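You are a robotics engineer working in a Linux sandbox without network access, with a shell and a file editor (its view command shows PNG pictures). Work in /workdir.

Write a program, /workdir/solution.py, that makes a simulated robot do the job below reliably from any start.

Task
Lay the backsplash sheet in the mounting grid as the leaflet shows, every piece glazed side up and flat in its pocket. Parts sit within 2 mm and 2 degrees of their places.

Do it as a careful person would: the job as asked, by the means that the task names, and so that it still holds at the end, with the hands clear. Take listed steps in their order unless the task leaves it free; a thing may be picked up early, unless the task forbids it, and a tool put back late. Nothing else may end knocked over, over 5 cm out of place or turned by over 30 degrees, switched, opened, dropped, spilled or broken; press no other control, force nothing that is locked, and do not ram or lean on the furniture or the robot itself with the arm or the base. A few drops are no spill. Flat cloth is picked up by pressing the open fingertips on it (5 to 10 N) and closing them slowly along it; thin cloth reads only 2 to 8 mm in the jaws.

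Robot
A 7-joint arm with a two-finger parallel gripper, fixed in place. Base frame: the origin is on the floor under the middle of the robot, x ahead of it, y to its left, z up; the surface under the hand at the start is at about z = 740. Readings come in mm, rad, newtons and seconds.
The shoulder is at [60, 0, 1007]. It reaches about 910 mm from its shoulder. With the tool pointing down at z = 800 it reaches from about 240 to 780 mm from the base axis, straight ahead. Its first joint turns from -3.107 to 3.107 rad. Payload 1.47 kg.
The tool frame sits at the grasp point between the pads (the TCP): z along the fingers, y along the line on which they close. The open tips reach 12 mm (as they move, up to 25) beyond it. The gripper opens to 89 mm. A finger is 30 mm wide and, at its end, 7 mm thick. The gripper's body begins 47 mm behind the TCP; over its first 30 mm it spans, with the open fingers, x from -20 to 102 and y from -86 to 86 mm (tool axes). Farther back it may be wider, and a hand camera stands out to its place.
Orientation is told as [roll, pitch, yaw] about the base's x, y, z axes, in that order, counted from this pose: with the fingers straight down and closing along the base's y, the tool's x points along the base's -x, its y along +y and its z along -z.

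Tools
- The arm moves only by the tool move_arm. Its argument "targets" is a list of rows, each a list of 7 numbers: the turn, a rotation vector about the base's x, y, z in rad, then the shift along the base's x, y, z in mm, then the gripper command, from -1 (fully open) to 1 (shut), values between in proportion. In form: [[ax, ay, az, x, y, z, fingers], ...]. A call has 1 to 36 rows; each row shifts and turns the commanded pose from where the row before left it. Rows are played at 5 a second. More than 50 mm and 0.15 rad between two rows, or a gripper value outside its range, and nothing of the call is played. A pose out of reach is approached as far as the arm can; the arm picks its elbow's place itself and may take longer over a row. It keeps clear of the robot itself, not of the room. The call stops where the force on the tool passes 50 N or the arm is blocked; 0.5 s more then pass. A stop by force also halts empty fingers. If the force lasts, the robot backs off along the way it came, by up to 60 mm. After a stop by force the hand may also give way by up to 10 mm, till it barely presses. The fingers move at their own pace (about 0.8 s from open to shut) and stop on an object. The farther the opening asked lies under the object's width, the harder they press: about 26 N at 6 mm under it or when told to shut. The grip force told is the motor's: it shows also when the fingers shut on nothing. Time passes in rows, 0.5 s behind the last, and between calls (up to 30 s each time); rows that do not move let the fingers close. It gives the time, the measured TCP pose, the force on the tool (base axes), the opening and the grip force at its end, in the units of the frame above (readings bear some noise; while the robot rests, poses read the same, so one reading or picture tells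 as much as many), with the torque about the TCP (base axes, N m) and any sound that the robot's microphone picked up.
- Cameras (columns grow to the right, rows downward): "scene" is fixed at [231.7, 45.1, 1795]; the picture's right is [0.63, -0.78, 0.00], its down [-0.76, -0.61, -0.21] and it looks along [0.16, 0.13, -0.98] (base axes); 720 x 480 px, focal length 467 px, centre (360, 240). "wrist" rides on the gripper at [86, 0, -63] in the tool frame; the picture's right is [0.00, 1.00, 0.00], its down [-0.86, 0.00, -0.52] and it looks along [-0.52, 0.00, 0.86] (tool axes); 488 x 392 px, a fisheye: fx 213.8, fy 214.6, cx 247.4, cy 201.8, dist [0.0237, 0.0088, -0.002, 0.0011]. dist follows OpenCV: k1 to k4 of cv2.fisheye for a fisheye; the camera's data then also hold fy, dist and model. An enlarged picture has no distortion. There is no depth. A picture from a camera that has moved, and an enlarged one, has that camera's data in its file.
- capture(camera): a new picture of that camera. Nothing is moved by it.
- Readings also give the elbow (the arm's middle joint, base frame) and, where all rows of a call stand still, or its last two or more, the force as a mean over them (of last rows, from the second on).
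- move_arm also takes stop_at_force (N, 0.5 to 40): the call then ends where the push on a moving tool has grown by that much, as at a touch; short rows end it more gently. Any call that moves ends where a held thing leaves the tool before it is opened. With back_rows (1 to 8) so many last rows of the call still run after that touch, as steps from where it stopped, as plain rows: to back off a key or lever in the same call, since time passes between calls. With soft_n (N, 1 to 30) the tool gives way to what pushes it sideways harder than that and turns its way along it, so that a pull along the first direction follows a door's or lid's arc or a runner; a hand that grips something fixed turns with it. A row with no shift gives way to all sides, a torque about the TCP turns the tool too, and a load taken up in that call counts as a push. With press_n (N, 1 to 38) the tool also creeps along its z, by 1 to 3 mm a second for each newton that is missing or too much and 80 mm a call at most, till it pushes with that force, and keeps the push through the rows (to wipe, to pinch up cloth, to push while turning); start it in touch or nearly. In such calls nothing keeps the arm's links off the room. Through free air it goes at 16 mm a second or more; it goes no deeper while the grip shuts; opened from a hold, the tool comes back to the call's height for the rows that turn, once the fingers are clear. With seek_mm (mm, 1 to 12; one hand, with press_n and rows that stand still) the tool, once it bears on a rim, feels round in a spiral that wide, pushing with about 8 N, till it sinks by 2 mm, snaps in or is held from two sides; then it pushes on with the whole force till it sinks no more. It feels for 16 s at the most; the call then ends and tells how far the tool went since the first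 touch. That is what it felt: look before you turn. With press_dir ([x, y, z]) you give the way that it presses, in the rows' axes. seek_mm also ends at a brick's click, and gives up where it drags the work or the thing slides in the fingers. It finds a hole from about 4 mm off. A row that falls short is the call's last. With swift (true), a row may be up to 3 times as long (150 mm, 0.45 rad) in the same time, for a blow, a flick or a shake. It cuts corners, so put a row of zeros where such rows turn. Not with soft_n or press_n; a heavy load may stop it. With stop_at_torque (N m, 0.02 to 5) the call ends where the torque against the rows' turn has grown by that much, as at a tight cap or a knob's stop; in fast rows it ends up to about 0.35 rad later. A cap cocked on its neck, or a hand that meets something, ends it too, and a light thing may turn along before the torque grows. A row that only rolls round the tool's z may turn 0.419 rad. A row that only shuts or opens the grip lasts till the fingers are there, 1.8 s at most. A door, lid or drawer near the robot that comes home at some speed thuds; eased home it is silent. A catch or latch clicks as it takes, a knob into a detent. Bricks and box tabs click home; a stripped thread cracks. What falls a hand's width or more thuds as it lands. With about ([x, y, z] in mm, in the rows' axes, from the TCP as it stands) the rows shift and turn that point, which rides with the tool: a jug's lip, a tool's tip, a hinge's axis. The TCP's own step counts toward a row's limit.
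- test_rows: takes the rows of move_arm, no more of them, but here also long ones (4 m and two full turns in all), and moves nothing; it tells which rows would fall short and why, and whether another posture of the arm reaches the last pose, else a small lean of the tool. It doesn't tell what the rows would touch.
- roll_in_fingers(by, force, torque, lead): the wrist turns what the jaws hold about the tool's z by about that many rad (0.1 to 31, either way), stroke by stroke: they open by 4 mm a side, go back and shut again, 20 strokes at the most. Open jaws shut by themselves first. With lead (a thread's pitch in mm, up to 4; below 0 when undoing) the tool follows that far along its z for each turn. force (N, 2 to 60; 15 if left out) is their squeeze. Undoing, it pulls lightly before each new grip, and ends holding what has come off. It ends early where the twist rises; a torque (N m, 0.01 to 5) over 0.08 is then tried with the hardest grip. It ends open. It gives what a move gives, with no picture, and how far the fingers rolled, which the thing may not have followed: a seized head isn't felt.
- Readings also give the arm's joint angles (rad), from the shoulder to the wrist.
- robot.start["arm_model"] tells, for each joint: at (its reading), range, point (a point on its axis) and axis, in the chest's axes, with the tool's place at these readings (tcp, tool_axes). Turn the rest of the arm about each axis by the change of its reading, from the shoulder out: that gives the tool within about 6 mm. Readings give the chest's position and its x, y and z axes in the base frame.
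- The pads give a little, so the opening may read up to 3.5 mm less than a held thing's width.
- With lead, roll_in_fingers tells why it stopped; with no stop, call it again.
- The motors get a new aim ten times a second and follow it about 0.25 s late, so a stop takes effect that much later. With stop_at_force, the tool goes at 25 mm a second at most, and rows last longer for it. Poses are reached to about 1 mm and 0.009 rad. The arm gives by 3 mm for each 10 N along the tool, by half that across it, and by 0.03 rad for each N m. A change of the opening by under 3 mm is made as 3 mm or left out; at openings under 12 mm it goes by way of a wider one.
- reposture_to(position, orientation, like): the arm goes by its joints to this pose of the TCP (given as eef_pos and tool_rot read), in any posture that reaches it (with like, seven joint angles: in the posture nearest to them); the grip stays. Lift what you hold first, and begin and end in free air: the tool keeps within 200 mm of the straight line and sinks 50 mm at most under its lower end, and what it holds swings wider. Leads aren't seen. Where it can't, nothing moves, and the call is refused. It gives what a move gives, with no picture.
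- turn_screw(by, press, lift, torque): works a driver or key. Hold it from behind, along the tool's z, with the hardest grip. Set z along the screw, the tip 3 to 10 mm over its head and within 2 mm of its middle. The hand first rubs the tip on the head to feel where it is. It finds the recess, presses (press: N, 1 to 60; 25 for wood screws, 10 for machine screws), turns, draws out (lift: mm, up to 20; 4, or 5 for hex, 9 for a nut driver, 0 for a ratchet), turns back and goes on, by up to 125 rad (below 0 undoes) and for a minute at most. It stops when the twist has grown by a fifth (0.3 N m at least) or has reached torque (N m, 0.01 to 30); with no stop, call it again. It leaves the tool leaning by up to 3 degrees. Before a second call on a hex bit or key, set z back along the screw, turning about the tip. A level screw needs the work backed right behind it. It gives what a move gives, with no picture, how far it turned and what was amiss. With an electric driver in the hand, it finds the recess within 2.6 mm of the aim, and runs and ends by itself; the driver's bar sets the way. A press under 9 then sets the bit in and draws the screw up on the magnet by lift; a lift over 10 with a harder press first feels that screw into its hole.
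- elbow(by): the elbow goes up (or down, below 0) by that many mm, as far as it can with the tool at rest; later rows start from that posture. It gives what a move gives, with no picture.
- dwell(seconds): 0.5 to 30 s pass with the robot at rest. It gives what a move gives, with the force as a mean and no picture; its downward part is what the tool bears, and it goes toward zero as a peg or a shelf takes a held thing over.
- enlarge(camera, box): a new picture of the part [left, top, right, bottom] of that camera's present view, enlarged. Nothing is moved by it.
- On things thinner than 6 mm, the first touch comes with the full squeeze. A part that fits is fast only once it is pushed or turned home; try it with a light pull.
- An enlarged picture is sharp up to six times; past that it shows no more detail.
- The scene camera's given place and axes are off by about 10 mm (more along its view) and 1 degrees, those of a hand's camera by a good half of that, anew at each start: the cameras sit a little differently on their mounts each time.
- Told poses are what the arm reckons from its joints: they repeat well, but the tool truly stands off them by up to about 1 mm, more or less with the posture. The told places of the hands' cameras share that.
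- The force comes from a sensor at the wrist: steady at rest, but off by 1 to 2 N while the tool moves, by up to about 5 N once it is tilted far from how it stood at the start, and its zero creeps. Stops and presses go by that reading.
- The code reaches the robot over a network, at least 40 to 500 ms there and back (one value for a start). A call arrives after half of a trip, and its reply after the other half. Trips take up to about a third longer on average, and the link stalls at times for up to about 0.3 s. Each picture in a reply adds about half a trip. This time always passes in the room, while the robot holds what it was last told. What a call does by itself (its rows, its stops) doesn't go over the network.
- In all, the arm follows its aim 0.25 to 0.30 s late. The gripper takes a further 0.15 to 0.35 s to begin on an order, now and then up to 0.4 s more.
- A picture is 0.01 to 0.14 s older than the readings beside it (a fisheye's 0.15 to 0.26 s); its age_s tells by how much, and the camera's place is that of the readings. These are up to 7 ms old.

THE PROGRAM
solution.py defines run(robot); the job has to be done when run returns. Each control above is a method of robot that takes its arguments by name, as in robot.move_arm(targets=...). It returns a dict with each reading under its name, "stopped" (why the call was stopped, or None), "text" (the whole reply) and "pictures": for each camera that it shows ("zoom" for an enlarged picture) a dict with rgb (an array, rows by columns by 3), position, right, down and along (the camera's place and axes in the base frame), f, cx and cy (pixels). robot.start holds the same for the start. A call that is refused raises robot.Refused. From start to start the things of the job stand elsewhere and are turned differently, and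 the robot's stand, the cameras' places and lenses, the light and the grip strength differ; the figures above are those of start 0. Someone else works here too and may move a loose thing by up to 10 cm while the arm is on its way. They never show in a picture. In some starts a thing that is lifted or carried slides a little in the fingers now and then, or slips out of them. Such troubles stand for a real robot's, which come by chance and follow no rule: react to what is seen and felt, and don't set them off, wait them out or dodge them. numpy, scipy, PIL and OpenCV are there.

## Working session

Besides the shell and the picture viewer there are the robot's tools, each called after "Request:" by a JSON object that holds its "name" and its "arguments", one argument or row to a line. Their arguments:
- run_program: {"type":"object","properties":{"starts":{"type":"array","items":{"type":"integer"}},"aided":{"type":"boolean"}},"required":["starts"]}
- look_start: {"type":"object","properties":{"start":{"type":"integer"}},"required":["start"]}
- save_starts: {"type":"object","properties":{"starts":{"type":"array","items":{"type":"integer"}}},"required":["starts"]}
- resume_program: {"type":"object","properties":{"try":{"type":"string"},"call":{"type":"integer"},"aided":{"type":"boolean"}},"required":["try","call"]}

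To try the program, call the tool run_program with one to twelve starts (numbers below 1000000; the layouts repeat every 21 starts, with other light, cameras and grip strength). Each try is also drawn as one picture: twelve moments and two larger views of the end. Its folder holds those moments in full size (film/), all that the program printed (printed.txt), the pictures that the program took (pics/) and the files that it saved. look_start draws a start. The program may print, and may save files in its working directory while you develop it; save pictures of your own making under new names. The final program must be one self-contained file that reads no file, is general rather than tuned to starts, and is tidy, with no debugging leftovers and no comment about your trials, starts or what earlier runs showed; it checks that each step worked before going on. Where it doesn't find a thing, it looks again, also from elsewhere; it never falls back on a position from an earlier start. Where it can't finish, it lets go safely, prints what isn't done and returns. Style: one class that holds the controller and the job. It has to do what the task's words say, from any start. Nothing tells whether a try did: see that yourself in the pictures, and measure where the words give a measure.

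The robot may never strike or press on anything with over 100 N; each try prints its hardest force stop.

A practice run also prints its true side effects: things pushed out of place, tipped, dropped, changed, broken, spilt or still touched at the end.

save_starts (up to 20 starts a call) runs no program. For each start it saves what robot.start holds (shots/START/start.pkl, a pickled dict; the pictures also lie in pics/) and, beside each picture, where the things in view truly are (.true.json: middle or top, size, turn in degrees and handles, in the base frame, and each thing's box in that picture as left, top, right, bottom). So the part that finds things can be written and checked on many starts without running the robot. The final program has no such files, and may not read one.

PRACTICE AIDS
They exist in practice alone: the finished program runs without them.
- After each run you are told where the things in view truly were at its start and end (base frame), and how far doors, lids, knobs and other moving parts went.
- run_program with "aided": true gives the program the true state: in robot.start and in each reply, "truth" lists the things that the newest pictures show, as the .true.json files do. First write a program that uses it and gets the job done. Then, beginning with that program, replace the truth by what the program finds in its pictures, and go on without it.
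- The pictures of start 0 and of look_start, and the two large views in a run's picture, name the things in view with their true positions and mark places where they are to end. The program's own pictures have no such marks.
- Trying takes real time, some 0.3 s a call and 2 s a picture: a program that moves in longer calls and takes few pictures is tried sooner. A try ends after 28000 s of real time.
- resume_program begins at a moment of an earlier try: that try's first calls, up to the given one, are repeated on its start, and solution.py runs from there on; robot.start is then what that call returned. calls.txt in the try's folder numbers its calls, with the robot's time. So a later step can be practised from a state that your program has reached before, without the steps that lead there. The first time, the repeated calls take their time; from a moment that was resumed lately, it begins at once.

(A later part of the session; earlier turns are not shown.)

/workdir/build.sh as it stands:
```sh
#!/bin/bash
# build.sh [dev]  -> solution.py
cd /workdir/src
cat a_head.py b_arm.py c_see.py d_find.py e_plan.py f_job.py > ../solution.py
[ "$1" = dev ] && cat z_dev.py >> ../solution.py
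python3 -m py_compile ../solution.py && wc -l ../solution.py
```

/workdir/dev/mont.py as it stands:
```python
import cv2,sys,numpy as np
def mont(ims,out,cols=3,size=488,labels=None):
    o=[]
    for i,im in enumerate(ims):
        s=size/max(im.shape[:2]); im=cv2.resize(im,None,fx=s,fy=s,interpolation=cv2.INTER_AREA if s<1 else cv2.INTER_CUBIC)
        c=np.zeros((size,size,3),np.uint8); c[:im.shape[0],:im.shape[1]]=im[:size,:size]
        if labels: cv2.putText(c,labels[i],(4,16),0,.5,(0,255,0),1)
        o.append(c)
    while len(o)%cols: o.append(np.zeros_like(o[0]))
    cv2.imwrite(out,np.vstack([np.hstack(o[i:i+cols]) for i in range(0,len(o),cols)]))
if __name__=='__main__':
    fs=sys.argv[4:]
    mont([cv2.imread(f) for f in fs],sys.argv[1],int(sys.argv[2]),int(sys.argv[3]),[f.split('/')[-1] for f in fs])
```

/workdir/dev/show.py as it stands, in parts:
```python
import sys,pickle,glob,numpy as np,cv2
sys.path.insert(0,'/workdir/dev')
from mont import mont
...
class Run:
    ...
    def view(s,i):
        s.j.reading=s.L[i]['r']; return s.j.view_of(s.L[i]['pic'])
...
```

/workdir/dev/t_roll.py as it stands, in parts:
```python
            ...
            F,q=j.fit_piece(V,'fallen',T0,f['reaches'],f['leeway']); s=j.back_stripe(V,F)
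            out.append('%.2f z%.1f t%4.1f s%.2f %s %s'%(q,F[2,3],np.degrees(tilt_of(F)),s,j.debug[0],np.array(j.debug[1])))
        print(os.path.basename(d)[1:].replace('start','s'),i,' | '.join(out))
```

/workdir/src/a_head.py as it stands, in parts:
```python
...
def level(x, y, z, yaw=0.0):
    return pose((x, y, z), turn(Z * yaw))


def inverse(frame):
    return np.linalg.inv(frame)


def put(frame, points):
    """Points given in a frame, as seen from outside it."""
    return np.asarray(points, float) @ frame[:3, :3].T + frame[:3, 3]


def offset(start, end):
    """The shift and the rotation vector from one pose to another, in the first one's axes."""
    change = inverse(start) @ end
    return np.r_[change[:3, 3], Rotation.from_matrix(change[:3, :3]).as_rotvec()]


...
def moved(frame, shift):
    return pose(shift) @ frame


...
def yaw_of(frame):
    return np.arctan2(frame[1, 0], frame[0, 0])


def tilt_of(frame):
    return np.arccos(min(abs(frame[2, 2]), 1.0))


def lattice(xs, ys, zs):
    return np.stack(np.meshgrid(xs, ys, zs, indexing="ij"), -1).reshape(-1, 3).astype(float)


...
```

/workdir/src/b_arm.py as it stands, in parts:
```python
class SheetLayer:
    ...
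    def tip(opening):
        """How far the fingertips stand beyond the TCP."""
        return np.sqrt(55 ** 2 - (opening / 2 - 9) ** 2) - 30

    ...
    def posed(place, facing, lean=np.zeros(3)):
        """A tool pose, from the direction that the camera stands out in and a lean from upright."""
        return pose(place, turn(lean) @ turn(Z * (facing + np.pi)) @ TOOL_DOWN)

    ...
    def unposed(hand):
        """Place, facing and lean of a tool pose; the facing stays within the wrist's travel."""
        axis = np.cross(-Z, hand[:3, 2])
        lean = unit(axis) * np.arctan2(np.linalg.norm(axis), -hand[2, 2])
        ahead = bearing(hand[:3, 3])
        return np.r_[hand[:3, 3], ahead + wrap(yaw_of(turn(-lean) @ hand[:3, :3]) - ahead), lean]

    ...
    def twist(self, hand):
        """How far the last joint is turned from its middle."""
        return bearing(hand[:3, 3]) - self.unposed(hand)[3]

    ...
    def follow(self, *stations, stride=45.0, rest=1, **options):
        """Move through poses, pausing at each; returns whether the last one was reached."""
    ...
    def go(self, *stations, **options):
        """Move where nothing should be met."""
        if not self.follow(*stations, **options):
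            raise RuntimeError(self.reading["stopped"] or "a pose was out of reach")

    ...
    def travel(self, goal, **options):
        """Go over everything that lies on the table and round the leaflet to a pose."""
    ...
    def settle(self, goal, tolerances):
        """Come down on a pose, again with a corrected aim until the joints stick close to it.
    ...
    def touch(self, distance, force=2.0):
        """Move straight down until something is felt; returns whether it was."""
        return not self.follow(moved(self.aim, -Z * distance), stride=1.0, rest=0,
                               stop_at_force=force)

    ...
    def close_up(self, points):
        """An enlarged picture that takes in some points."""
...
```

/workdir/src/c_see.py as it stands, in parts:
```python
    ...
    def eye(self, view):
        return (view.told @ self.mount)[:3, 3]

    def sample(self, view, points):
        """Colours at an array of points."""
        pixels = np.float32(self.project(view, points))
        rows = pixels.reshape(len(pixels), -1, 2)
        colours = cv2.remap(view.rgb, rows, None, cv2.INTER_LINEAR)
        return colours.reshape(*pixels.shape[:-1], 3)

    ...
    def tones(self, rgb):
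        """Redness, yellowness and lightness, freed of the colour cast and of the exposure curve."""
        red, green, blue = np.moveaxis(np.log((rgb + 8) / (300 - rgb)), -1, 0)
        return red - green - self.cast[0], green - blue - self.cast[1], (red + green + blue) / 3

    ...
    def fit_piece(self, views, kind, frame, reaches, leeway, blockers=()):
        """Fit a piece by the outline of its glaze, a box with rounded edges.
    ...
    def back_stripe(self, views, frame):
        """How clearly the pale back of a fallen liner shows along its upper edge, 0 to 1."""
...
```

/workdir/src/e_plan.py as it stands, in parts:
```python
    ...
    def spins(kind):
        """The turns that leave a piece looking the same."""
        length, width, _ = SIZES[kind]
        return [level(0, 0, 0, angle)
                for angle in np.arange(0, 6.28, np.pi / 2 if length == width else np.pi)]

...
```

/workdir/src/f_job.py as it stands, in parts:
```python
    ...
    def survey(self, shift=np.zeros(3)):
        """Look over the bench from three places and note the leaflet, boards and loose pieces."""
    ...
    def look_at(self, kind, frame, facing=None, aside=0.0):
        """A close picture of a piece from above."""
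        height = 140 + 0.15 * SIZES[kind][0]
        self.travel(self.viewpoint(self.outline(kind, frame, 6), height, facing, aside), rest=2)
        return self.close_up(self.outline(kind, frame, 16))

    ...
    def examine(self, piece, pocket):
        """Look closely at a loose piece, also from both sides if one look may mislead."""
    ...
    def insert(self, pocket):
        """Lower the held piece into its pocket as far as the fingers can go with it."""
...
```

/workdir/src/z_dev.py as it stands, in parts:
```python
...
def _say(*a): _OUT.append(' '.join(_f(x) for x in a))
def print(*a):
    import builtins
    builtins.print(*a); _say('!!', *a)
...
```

View /workdir/tmp/m.png

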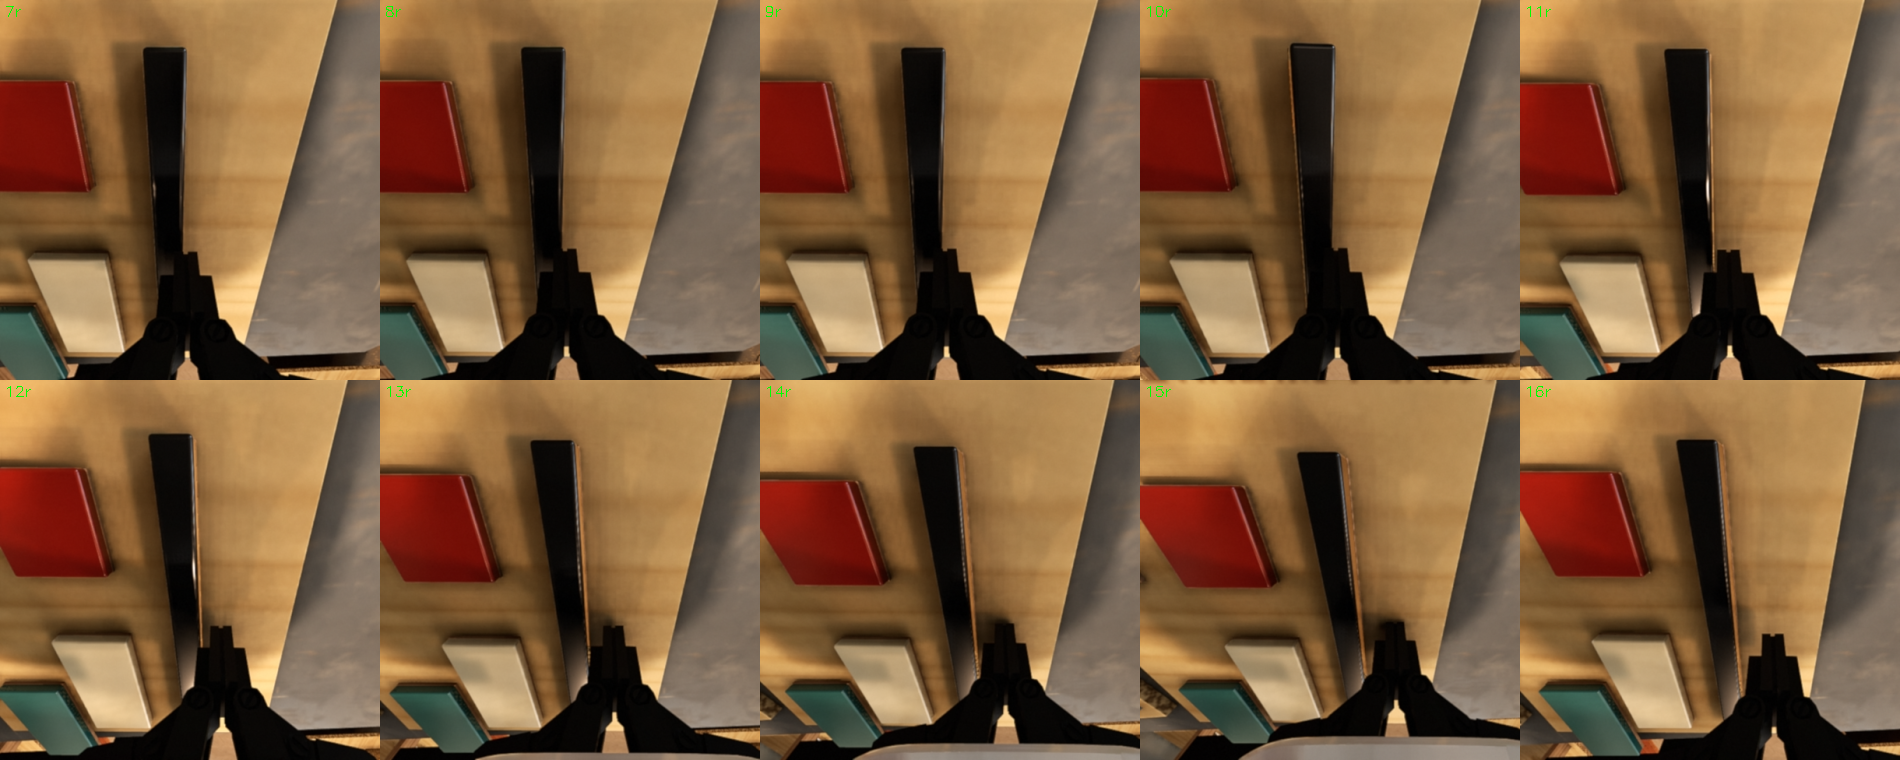

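```bash
cd /workdir; cat > tmp/s.py <<'EOF'
j.survey()
p=[p for p in j.loose if p.kind=='liner'][0]
j.examine(p,j.pockets[1])
if (p.frame[:3,1]@(p.frame[:3,3]-j.grid[:3,3]))<0: p.frame=p.frame@level(0,0,0,np.pi)
for ov,force in ((7,5),(9,5),(8,8)):
    way=p.frame[:3,1]
    spot=put(p.frame,(0,8+7-ov,8+j.tip(0)+3))
    hand=min((j.posed(spot,yaw_of(p.frame@s)) for s in j.spins('liner')),key=lambda h:abs(j.twist(h)))
    j.jaws=0.; j.travel(moved(hand,Z*10)); j.settle(hand,(3,.5,1,.02,.02,.03))
    def rep(t):
        v=j.close_up(put(p.frame,lattice((-110,110),(-15,35),(-8,15))))
        _say(t,put(inverse(p.frame),j.hand[:3,3]-Z*j.tip(0)),np.array(j.reading['force'])@p.frame[:3,:3],j.reading['opening'],v.n)
    j.touch(6)
    pr=dict(press_n=force,press_dir=[0,0,-1])
    j.follow(j.aim,rest=2,**pr); rep('press')
    for k in range(3):
        j.follow(moved(j.aim,way*5.5),stride=2.,**pr); rep('step')
    j.go(moved(j.aim,Z*20),stride=10.); rep('end')
    j.jaws=26.
    V=[j.look_at('liner',moved(p.frame,way*8),j.unposed(j.hand)[3],a) for a in (0,45,-45)]
    F,q=max((j.fit_piece(V,'liner',moved(p.frame,way*s),(8,4,2.5,1.5),(10,10,0.2,1e-3,1e-3,0.3)) for s in (0,8,16)),key=lambda r:r[1])
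    _say('now',offset(p.frame,F),q); p.frame=F
EOF
python3 dev/exp.py 013_start0 '[0]' tmp/s.py
```

```text
1551 ../solution.py
```

Request:
{"name": "resume_program", "arguments": {
  "try": "013_start0",
  "call": 52
}}

```text
start 0: the program ran to its end; ended at 169 s after 75 calls; force stops 0; side effects: none; picture: runs/021_start0/film.png
truly, at the start (base frame, mm): tile mounting grid middle [512.0, 152.0, 748.0], turned -87.0 degrees; herringbone tile middle [396.0, 350.0, 757.0], turned -10.0 degrees; herringbone tile middle [422.0, 429.0, 757.0], turned -4.0 degrees; herringbone tile middle [483.0, 536.0, 757.0], turned 106.0 degrees; herringbone tile middle [548.0, 340.0, 757.0], turned -4.0 degrees; herringbone tile middle [387.0, -56.0, 757.0], turned -5.0 degrees; herringbone tile middle [431.0, -122.0, 757.0], turned -5.0 degrees; accent tile middle [521.0, 418.0, 757.0], turned 114.0 degrees; accent tile middle [556.0, -53.0, 757.0], turned -5.0 degrees; accent tile middle [548.0, -133.0, 757.0], turned -5.0 degrees; accent tile middle [561.0, 500.0, 757.0], turned -4.0 degrees; pencil liner middle [475.0, -189.0, 760.0], turned -5.0 degrees; brass edge trim middle [471.0, -235.0, 758.0], turned -5.0 degrees; tile board middle [488.0, 425.0, 746.0], turned -94.0 degrees
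truly, at the end (base frame, mm): tile mounting grid middle [512.0, 152.0, 748.0], turned -87.0 degrees; herringbone tile middle [396.0, 350.0, 757.0], turned -10.0 degrees; herringbone tile middle [422.0, 429.0, 757.0], turned -4.0 degrees; herringbone tile middle [483.0, 536.0, 757.0], turned 106.0 degrees; herringbone tile middle [548.0, 340.0, 757.0], turned -4.0 degrees; herringbone tile middle [387.0, -56.0, 757.0], turned -5.0 degrees; herringbone tile middle [431.0, -122.0, 757.0], turned -5.0 degrees; accent tile middle [521.0, 418.0, 757.0], turned 114.0 degrees; accent tile middle [556.0, -53.0, 757.0], turned -5.0 degrees; accent tile middle [549.0, -133.0, 757.0], turned -5.0 degrees; accent tile middle [561.0, 500.0, 757.0], turned -4.0 degrees; pencil liner middle [473.0, -208.0, 760.0], turned -5.0 degrees; brass edge trim middle [630.0, 158.0, 758.0], turned 93.0 degrees; trim board middle [480.0, -132.0, 746.0], turned -95.0 degrees
```

```bash
cd /workdir; tail -22 runs/021_start0/dev.txt | cut -c1-220; python3 dev/show.py 021_start0 5 330 $(grep -E "^(press|step|end)" runs/021_start0/dev.txt | awk '{printf "%dr ", $NF}')
```

```text
   locate liner [ 475.54 -188.94  759.89] yaw174.6 tilt0.0 | free [ 475.68 -188.99  760.15] yaw174.7 tilt0.4 0.97 751.80 0.98 #6
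   settle True [ 1.43 -0.73  0.96] [ 0.45 -0.54 -0.25] [ 0.49 -0.25 -0.15  0.11 -0.   -0.17]
press [-0.7   7.93  7.95] [ 2.69 -0.85  6.7 ] 0.00 7
step [-0.96 13.93  8.65] [1.19 0.21 4.1 ] 0.00 8
step [-0.88 20.47  7.05] [-0.18  1.89  4.1 ] 0.00 9
step [-0.84 25.49  5.85] [-0.68  0.84  3.2 ] 0.00 10
end [ 0.15 24.48 23.45] [-0.02  0.2  -0.1 ] 0.00 11
now [ 0.4  13.22  0.19 -0.   -0.02  0.13] 0.67
   settle True [ 0.73  0.79 -2.34] [-0.17  0.66 -0.04] [-0.67  0.02  0.14  0.11 -0.   -0.04]
press [0.34 6.19 7.86] [ 2.59 -0.87  7.  ] 0.00 15
step [-0.37 10.64  8.66] [ 1.14 -1.5   6.2 ] 0.00 16
step [-0.42 17.77  8.76] [0.73 0.77 5.9 ] 0.00 17
step [-0.34 23.5   6.96] [-0.15  1.59  3.1 ] 0.00 18
end [ 0.95 22.61 24.66] [-0.3  -0.03 -0.4 ] 0.00 19
now [-0.   21.61  0.03  0.    0.   -0.04] 0.20
   settle True [ 0.4   1.13 -1.46] [-0.24 -0.44  0.47  0.11 -0.   -0.08]
press [ 0.29  6.97 -5.67] [-0.2  -0.02 -0.2 ] 0.00 23
step [-0.5  10.11 -8.17] [ 1.09 -4.22  7.5 ] 0.00 24
step [-1.02 15.78 -8.17] [-0.27 -4.64  7.1 ] 0.00 25
step [-0.62 21.24 -8.17] [ 0.55 -4.87  8.2 ] 0.00 26
end [ 0.92 23.09  8.13] [-0.08 -0.21  0.  ] 0.00 27
now [-0.   -0.08  0.02  0.   -0.   -0.1 ] 0.29
```

View /workdir/tmp/m.png

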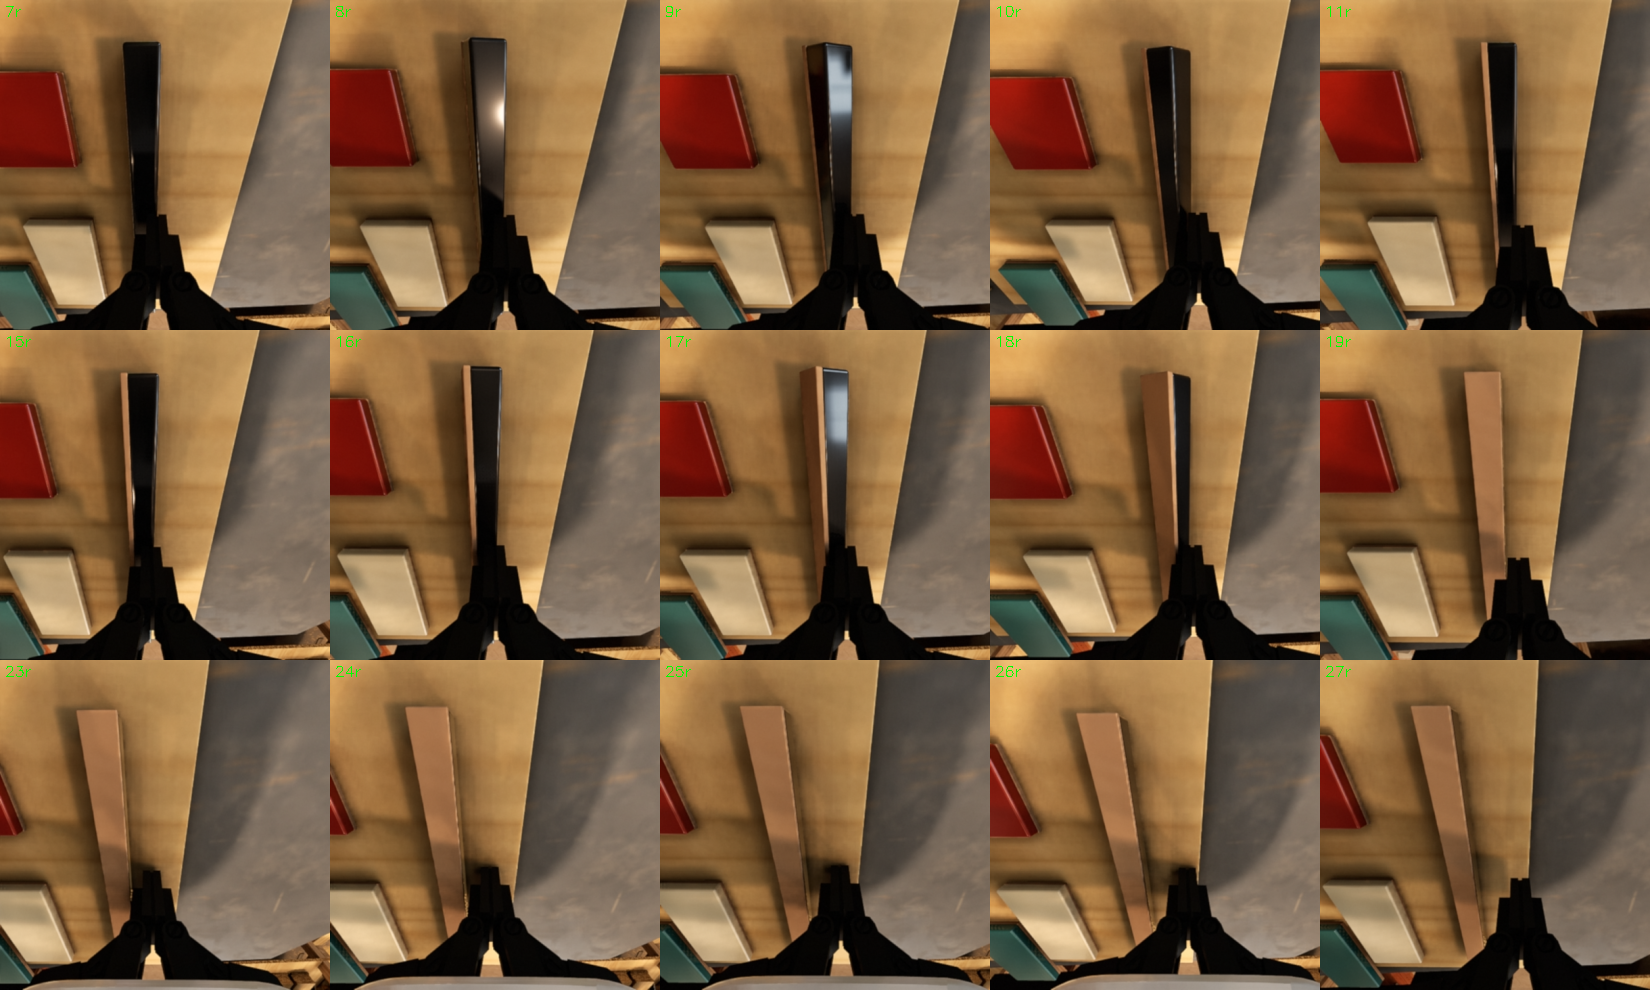

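```bash
cd /workdir; cat > dev/t_roll2.py <<'EOF'
import sys,os; sys.path.insert(0,'/workdir/dev')
from show import *
R=Run('021_start0'); j=R.j
f=R.L[14]['fits'][1]; V=[R.view(k) for k in f['views']]
lw=(10,10,6,0.06,0.25,0.3)
T,q=j.fit_piece(V[:1],'liner',f['frame'],(12,6,3,1.5),lw); print(q,T[:3,3])
T,q=j.fit_piece(V,'liner',T,(8,4,2.5,1.5),lw); print(q,T[:3,3],np.degrees(tilt_of(T)))
for sp in j.spins('liner'):
    F,q=j.fit_piece(V,'fallen',level(*T[:3,3],yaw_of(T))@sp,(8,4,2.5,1.5),lw); s=j.back_stripe(V,F)
    print('%.2f z%.1f t%4.1f s%.2f %s %s'%(q,F[2,3],np.degrees(tilt_of(F)),s,j.debug[0],np.array(j.debug[1])))
    for v in V:
        ys=np.arange(2,14,1.0); P=put(F,lattice(np.linspace(-90,90,30),ys,[8])); c=np.median(j.sample(v,P).reshape(30,-1,3),0)
        r,y,l=j.tones(c); print('  eye %5.0f'%put(inverse(F),j.eye(v))[1],'l',l.round(1),'h',(r-y).round(2))
EOF
python3 dev/t_roll2.py
```

```text
0.9444444444444444 [ 479.51 -203.28  751.35]
0.861111111111111 [ 474.57 -203.26  758.52] 3.2658346530995765
1.00 z761.5 t 0.7 s0.18 [-0.1  -0.11 -0.1 ] [ 0.35  0.44 -0.48]
  eye   -12 l [-2.7 -2.3 -1.9 -1.1 -0.7 -0.7 -0.6 -0.6 -0.5 -0.4 -0.4 -0.3] h [ 0.04  0.03  0.17 -0.01 -0.09 -0.12 -0.13 -0.12 -0.12 -0.12 -0.15 -0.15]
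  eye   -57 l [-2.4 -2.3 -1.4 -0.7 -0.5 -0.5 -0.4 -0.3 -0.3 -0.2 -0.2 -0.2] h [ 0.01  0.03  0.03 -0.03 -0.08 -0.12 -0.13 -0.13 -0.14 -0.12 -0.14 -0.15]
  eye    32 l [-2.8 -2.2 -1.8 -1.1 -0.5 -0.7 -1.  -0.9 -0.7 -0.6 -0.5 -0.5] h [ 0.01  0.05 -0.04 -0.08  0.07 -0.1  -0.19 -0.16 -0.12 -0.14 -0.13 -0.13]
1.00 z762.1 t 6.1 s1.40 [0.74 0.76 0.92] [ 0.45  0.36 -0.27]
  eye    28 l [-2.8 -2.7 -2.2 -0.9 -0.2 -0.2 -1.2 -2.3 -2.1 -1.9 -1.8 -1.7] h [ 0.08  0.05  0.    0.04  0.12  0.1   0.   -0.38 -0.29 -0.29 -0.24 -0.24]
  eye    72 l [-2.5 -2.5 -2.4 -1.1 -0.2 -0.2 -0.7 -2.1 -2.3 -2.4 -2.6 -2.4] h [ 0.02  0.01 -0.02  0.01  0.09  0.1   0.06 -0.21 -0.06 -0.01  0.02 -0.19]
  eye   -17 l [-2.7 -2.5 -1.9 -0.6 -0.1 -0.2 -1.3 -1.7 -1.6 -1.5 -1.4 -1.3] h [ 0.01  0.04  0.02  0.07  0.16  0.14 -0.12 -0.26 -0.25 -0.22 -0.21 -0.22]
```

```bash
cd /workdir; grep -h "locate.*\(trim\|liner\)" runs/016*/dev.txt | sed 's/.*locate//' | cut -c1-150; python3 dev/show.py 016_start2 3 600 13 14 15
```

```text
 trim [640.3   96.79 758.43] yaw45.8 tilt0.0 | free [641.61  98.07 755.13] yaw45.8 tilt3.5 1.00 752.30 1.00 #12
 trim [640.28  96.68 758.41] yaw45.9 tilt0.0 | free [640.38  96.84 758.3 ] yaw45.9 tilt0.8 1.00 752.30 1.00 #14
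 trim [640.33  96.66 758.55] yaw45.7 tilt0.0 | free [640.41  96.86 758.26] yaw45.8 tilt1.2 1.00 752.30 1.00 #15
 liner [641.82 158.27 760.35] yaw42.1 tilt0.0 | free [642.74 159.22 758.48] yaw42.0 tilt3.0 1.00 752.30 1.00 #20
 liner [641.65 158.4  760.38] yaw42.1 tilt0.0 | free [641.51 158.62 761.06] yaw42.1 tilt2.8 1.00 752.30 1.00 #22
 liner [641.62 158.48 760.41] yaw42.0 tilt0.0 | free [641.49 158.73 760.84] yaw42.0 tilt2.0 0.97 752.30 0.99 #23
 trim [744.25 163.12 757.67] yaw45.3 tilt0.0 | free [745.55 164.31 754.29] yaw45.3 tilt3.3 0.99 751.60 0.99 #12
 trim [744.17 163.12 757.63] yaw45.3 tilt0.0 | free [744.48 163.48 757.08] yaw45.3 tilt0.7 0.94 751.60 1.00 #14
 trim [744.24 163.18 757.74] yaw45.2 tilt0.0 | free [744.37 163.31 757.31] yaw45.3 tilt0.4 0.97 751.60 0.96 #15
 liner [711.9  196.05 759.68] yaw45.5 tilt0.0 | free [712.93 197.23 757.22] yaw45.5 tilt3.2 1.00 751.60 0.99 #20
 liner [711.88 196.19 759.72] yaw45.4 tilt0.0 | free [711.71 196.28 760.5 ] yaw45.4 tilt1.9 0.99 751.60 0.98 #22
 liner [711.83 196.22 759.71] yaw45.3 tilt0.0 | free [711.67 196.3  760.45] yaw45.3 tilt2.2 0.73 751.60 0.74 #23
 trim [599.3   67.78 758.07] yaw42.5 tilt0.0 | free [601.34  70.01 753.87] yaw42.3 tilt4.7 0.99 752.00 1.00 #13
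 trim [599.2   67.47 757.95] yaw42.4 tilt0.0 | free [599.26  67.63 757.63] yaw42.4 tilt1.5 0.92 752.00 0.94 #15
 trim [599.52  67.86 757.31] yaw42.5 tilt0.8 | free [599.52  67.86 757.31] yaw42.5 tilt0.8 0.97 752.00 0.81 #16
 liner [568.27 102.63 760.07] yaw42.2 tilt0.0 | free [570.12 104.29 756.71] yaw42.3 tilt4.5 0.93 752.00 0.94 #21
 liner [568.59 102.14 760.11] yaw42.3 tilt0.0 | free [568.55 102.25 760.75] yaw42.3 tilt0.7 1.00 752.00 0.96 #23
 liner [568.61 102.31 760.09] yaw42.2 tilt0.0 | free [568.66 102.4  760.56] yaw42.3 tilt0.6 0.69 752.00 0.69 #24
 trim [674.46 164.38 757.66] yaw45.4 tilt0.0 | free [674.91 164.97 755.57] yaw45.4 tilt2.5 1.00 751.70 1.00 #12
 trim [674.63 164.11 757.62] yaw45.3 tilt0.0 | free [674.65 164.37 756.99] yaw45.3 tilt2.4 0.98 751.70 0.99 #14
 RAISED the trim piece isn't where it was seen [674.98 164.04 757.12] yaw45.3 tilt2.2 0.51 751.70 0.57 #15
 trim [696.68 184.73 757.57] yaw45.3 tilt0.0 | free [697.61 185.99 753.44] yaw45.6 tilt3.3 0.99 751.70 1.00 #19
 trim [696.8  184.68 757.57] yaw45.4 tilt0.0 | free [696.84 184.78 757.15] yaw45.4 tilt0.5 1.00 751.70 1.00 #21
 trim [696.79 184.56 757.69] yaw45.3 tilt0.0 | free [696.73 184.56 757.79] yaw45.4 tilt2.3 0.98 751.70 0.98 #22
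 liner [642.09 196.88 759.72] yaw45.2 tilt0.0 | free [643.28 198.33 755.34] yaw45.3 tilt4.0 0.94 751.70 0.92 #27
 liner [642.28 196.77 759.77] yaw45.2 tilt0.0 | free [642.41 196.46 760.37] yaw45.3 tilt2.1 0.95 751.70 0.95 #29
 liner [642.22 196.71 759.84] yaw45.2 tilt0.0 | free [642.07 196.72 760.6 ] yaw45.2 tilt3.0 0.96 751.70 0.96 #30
```

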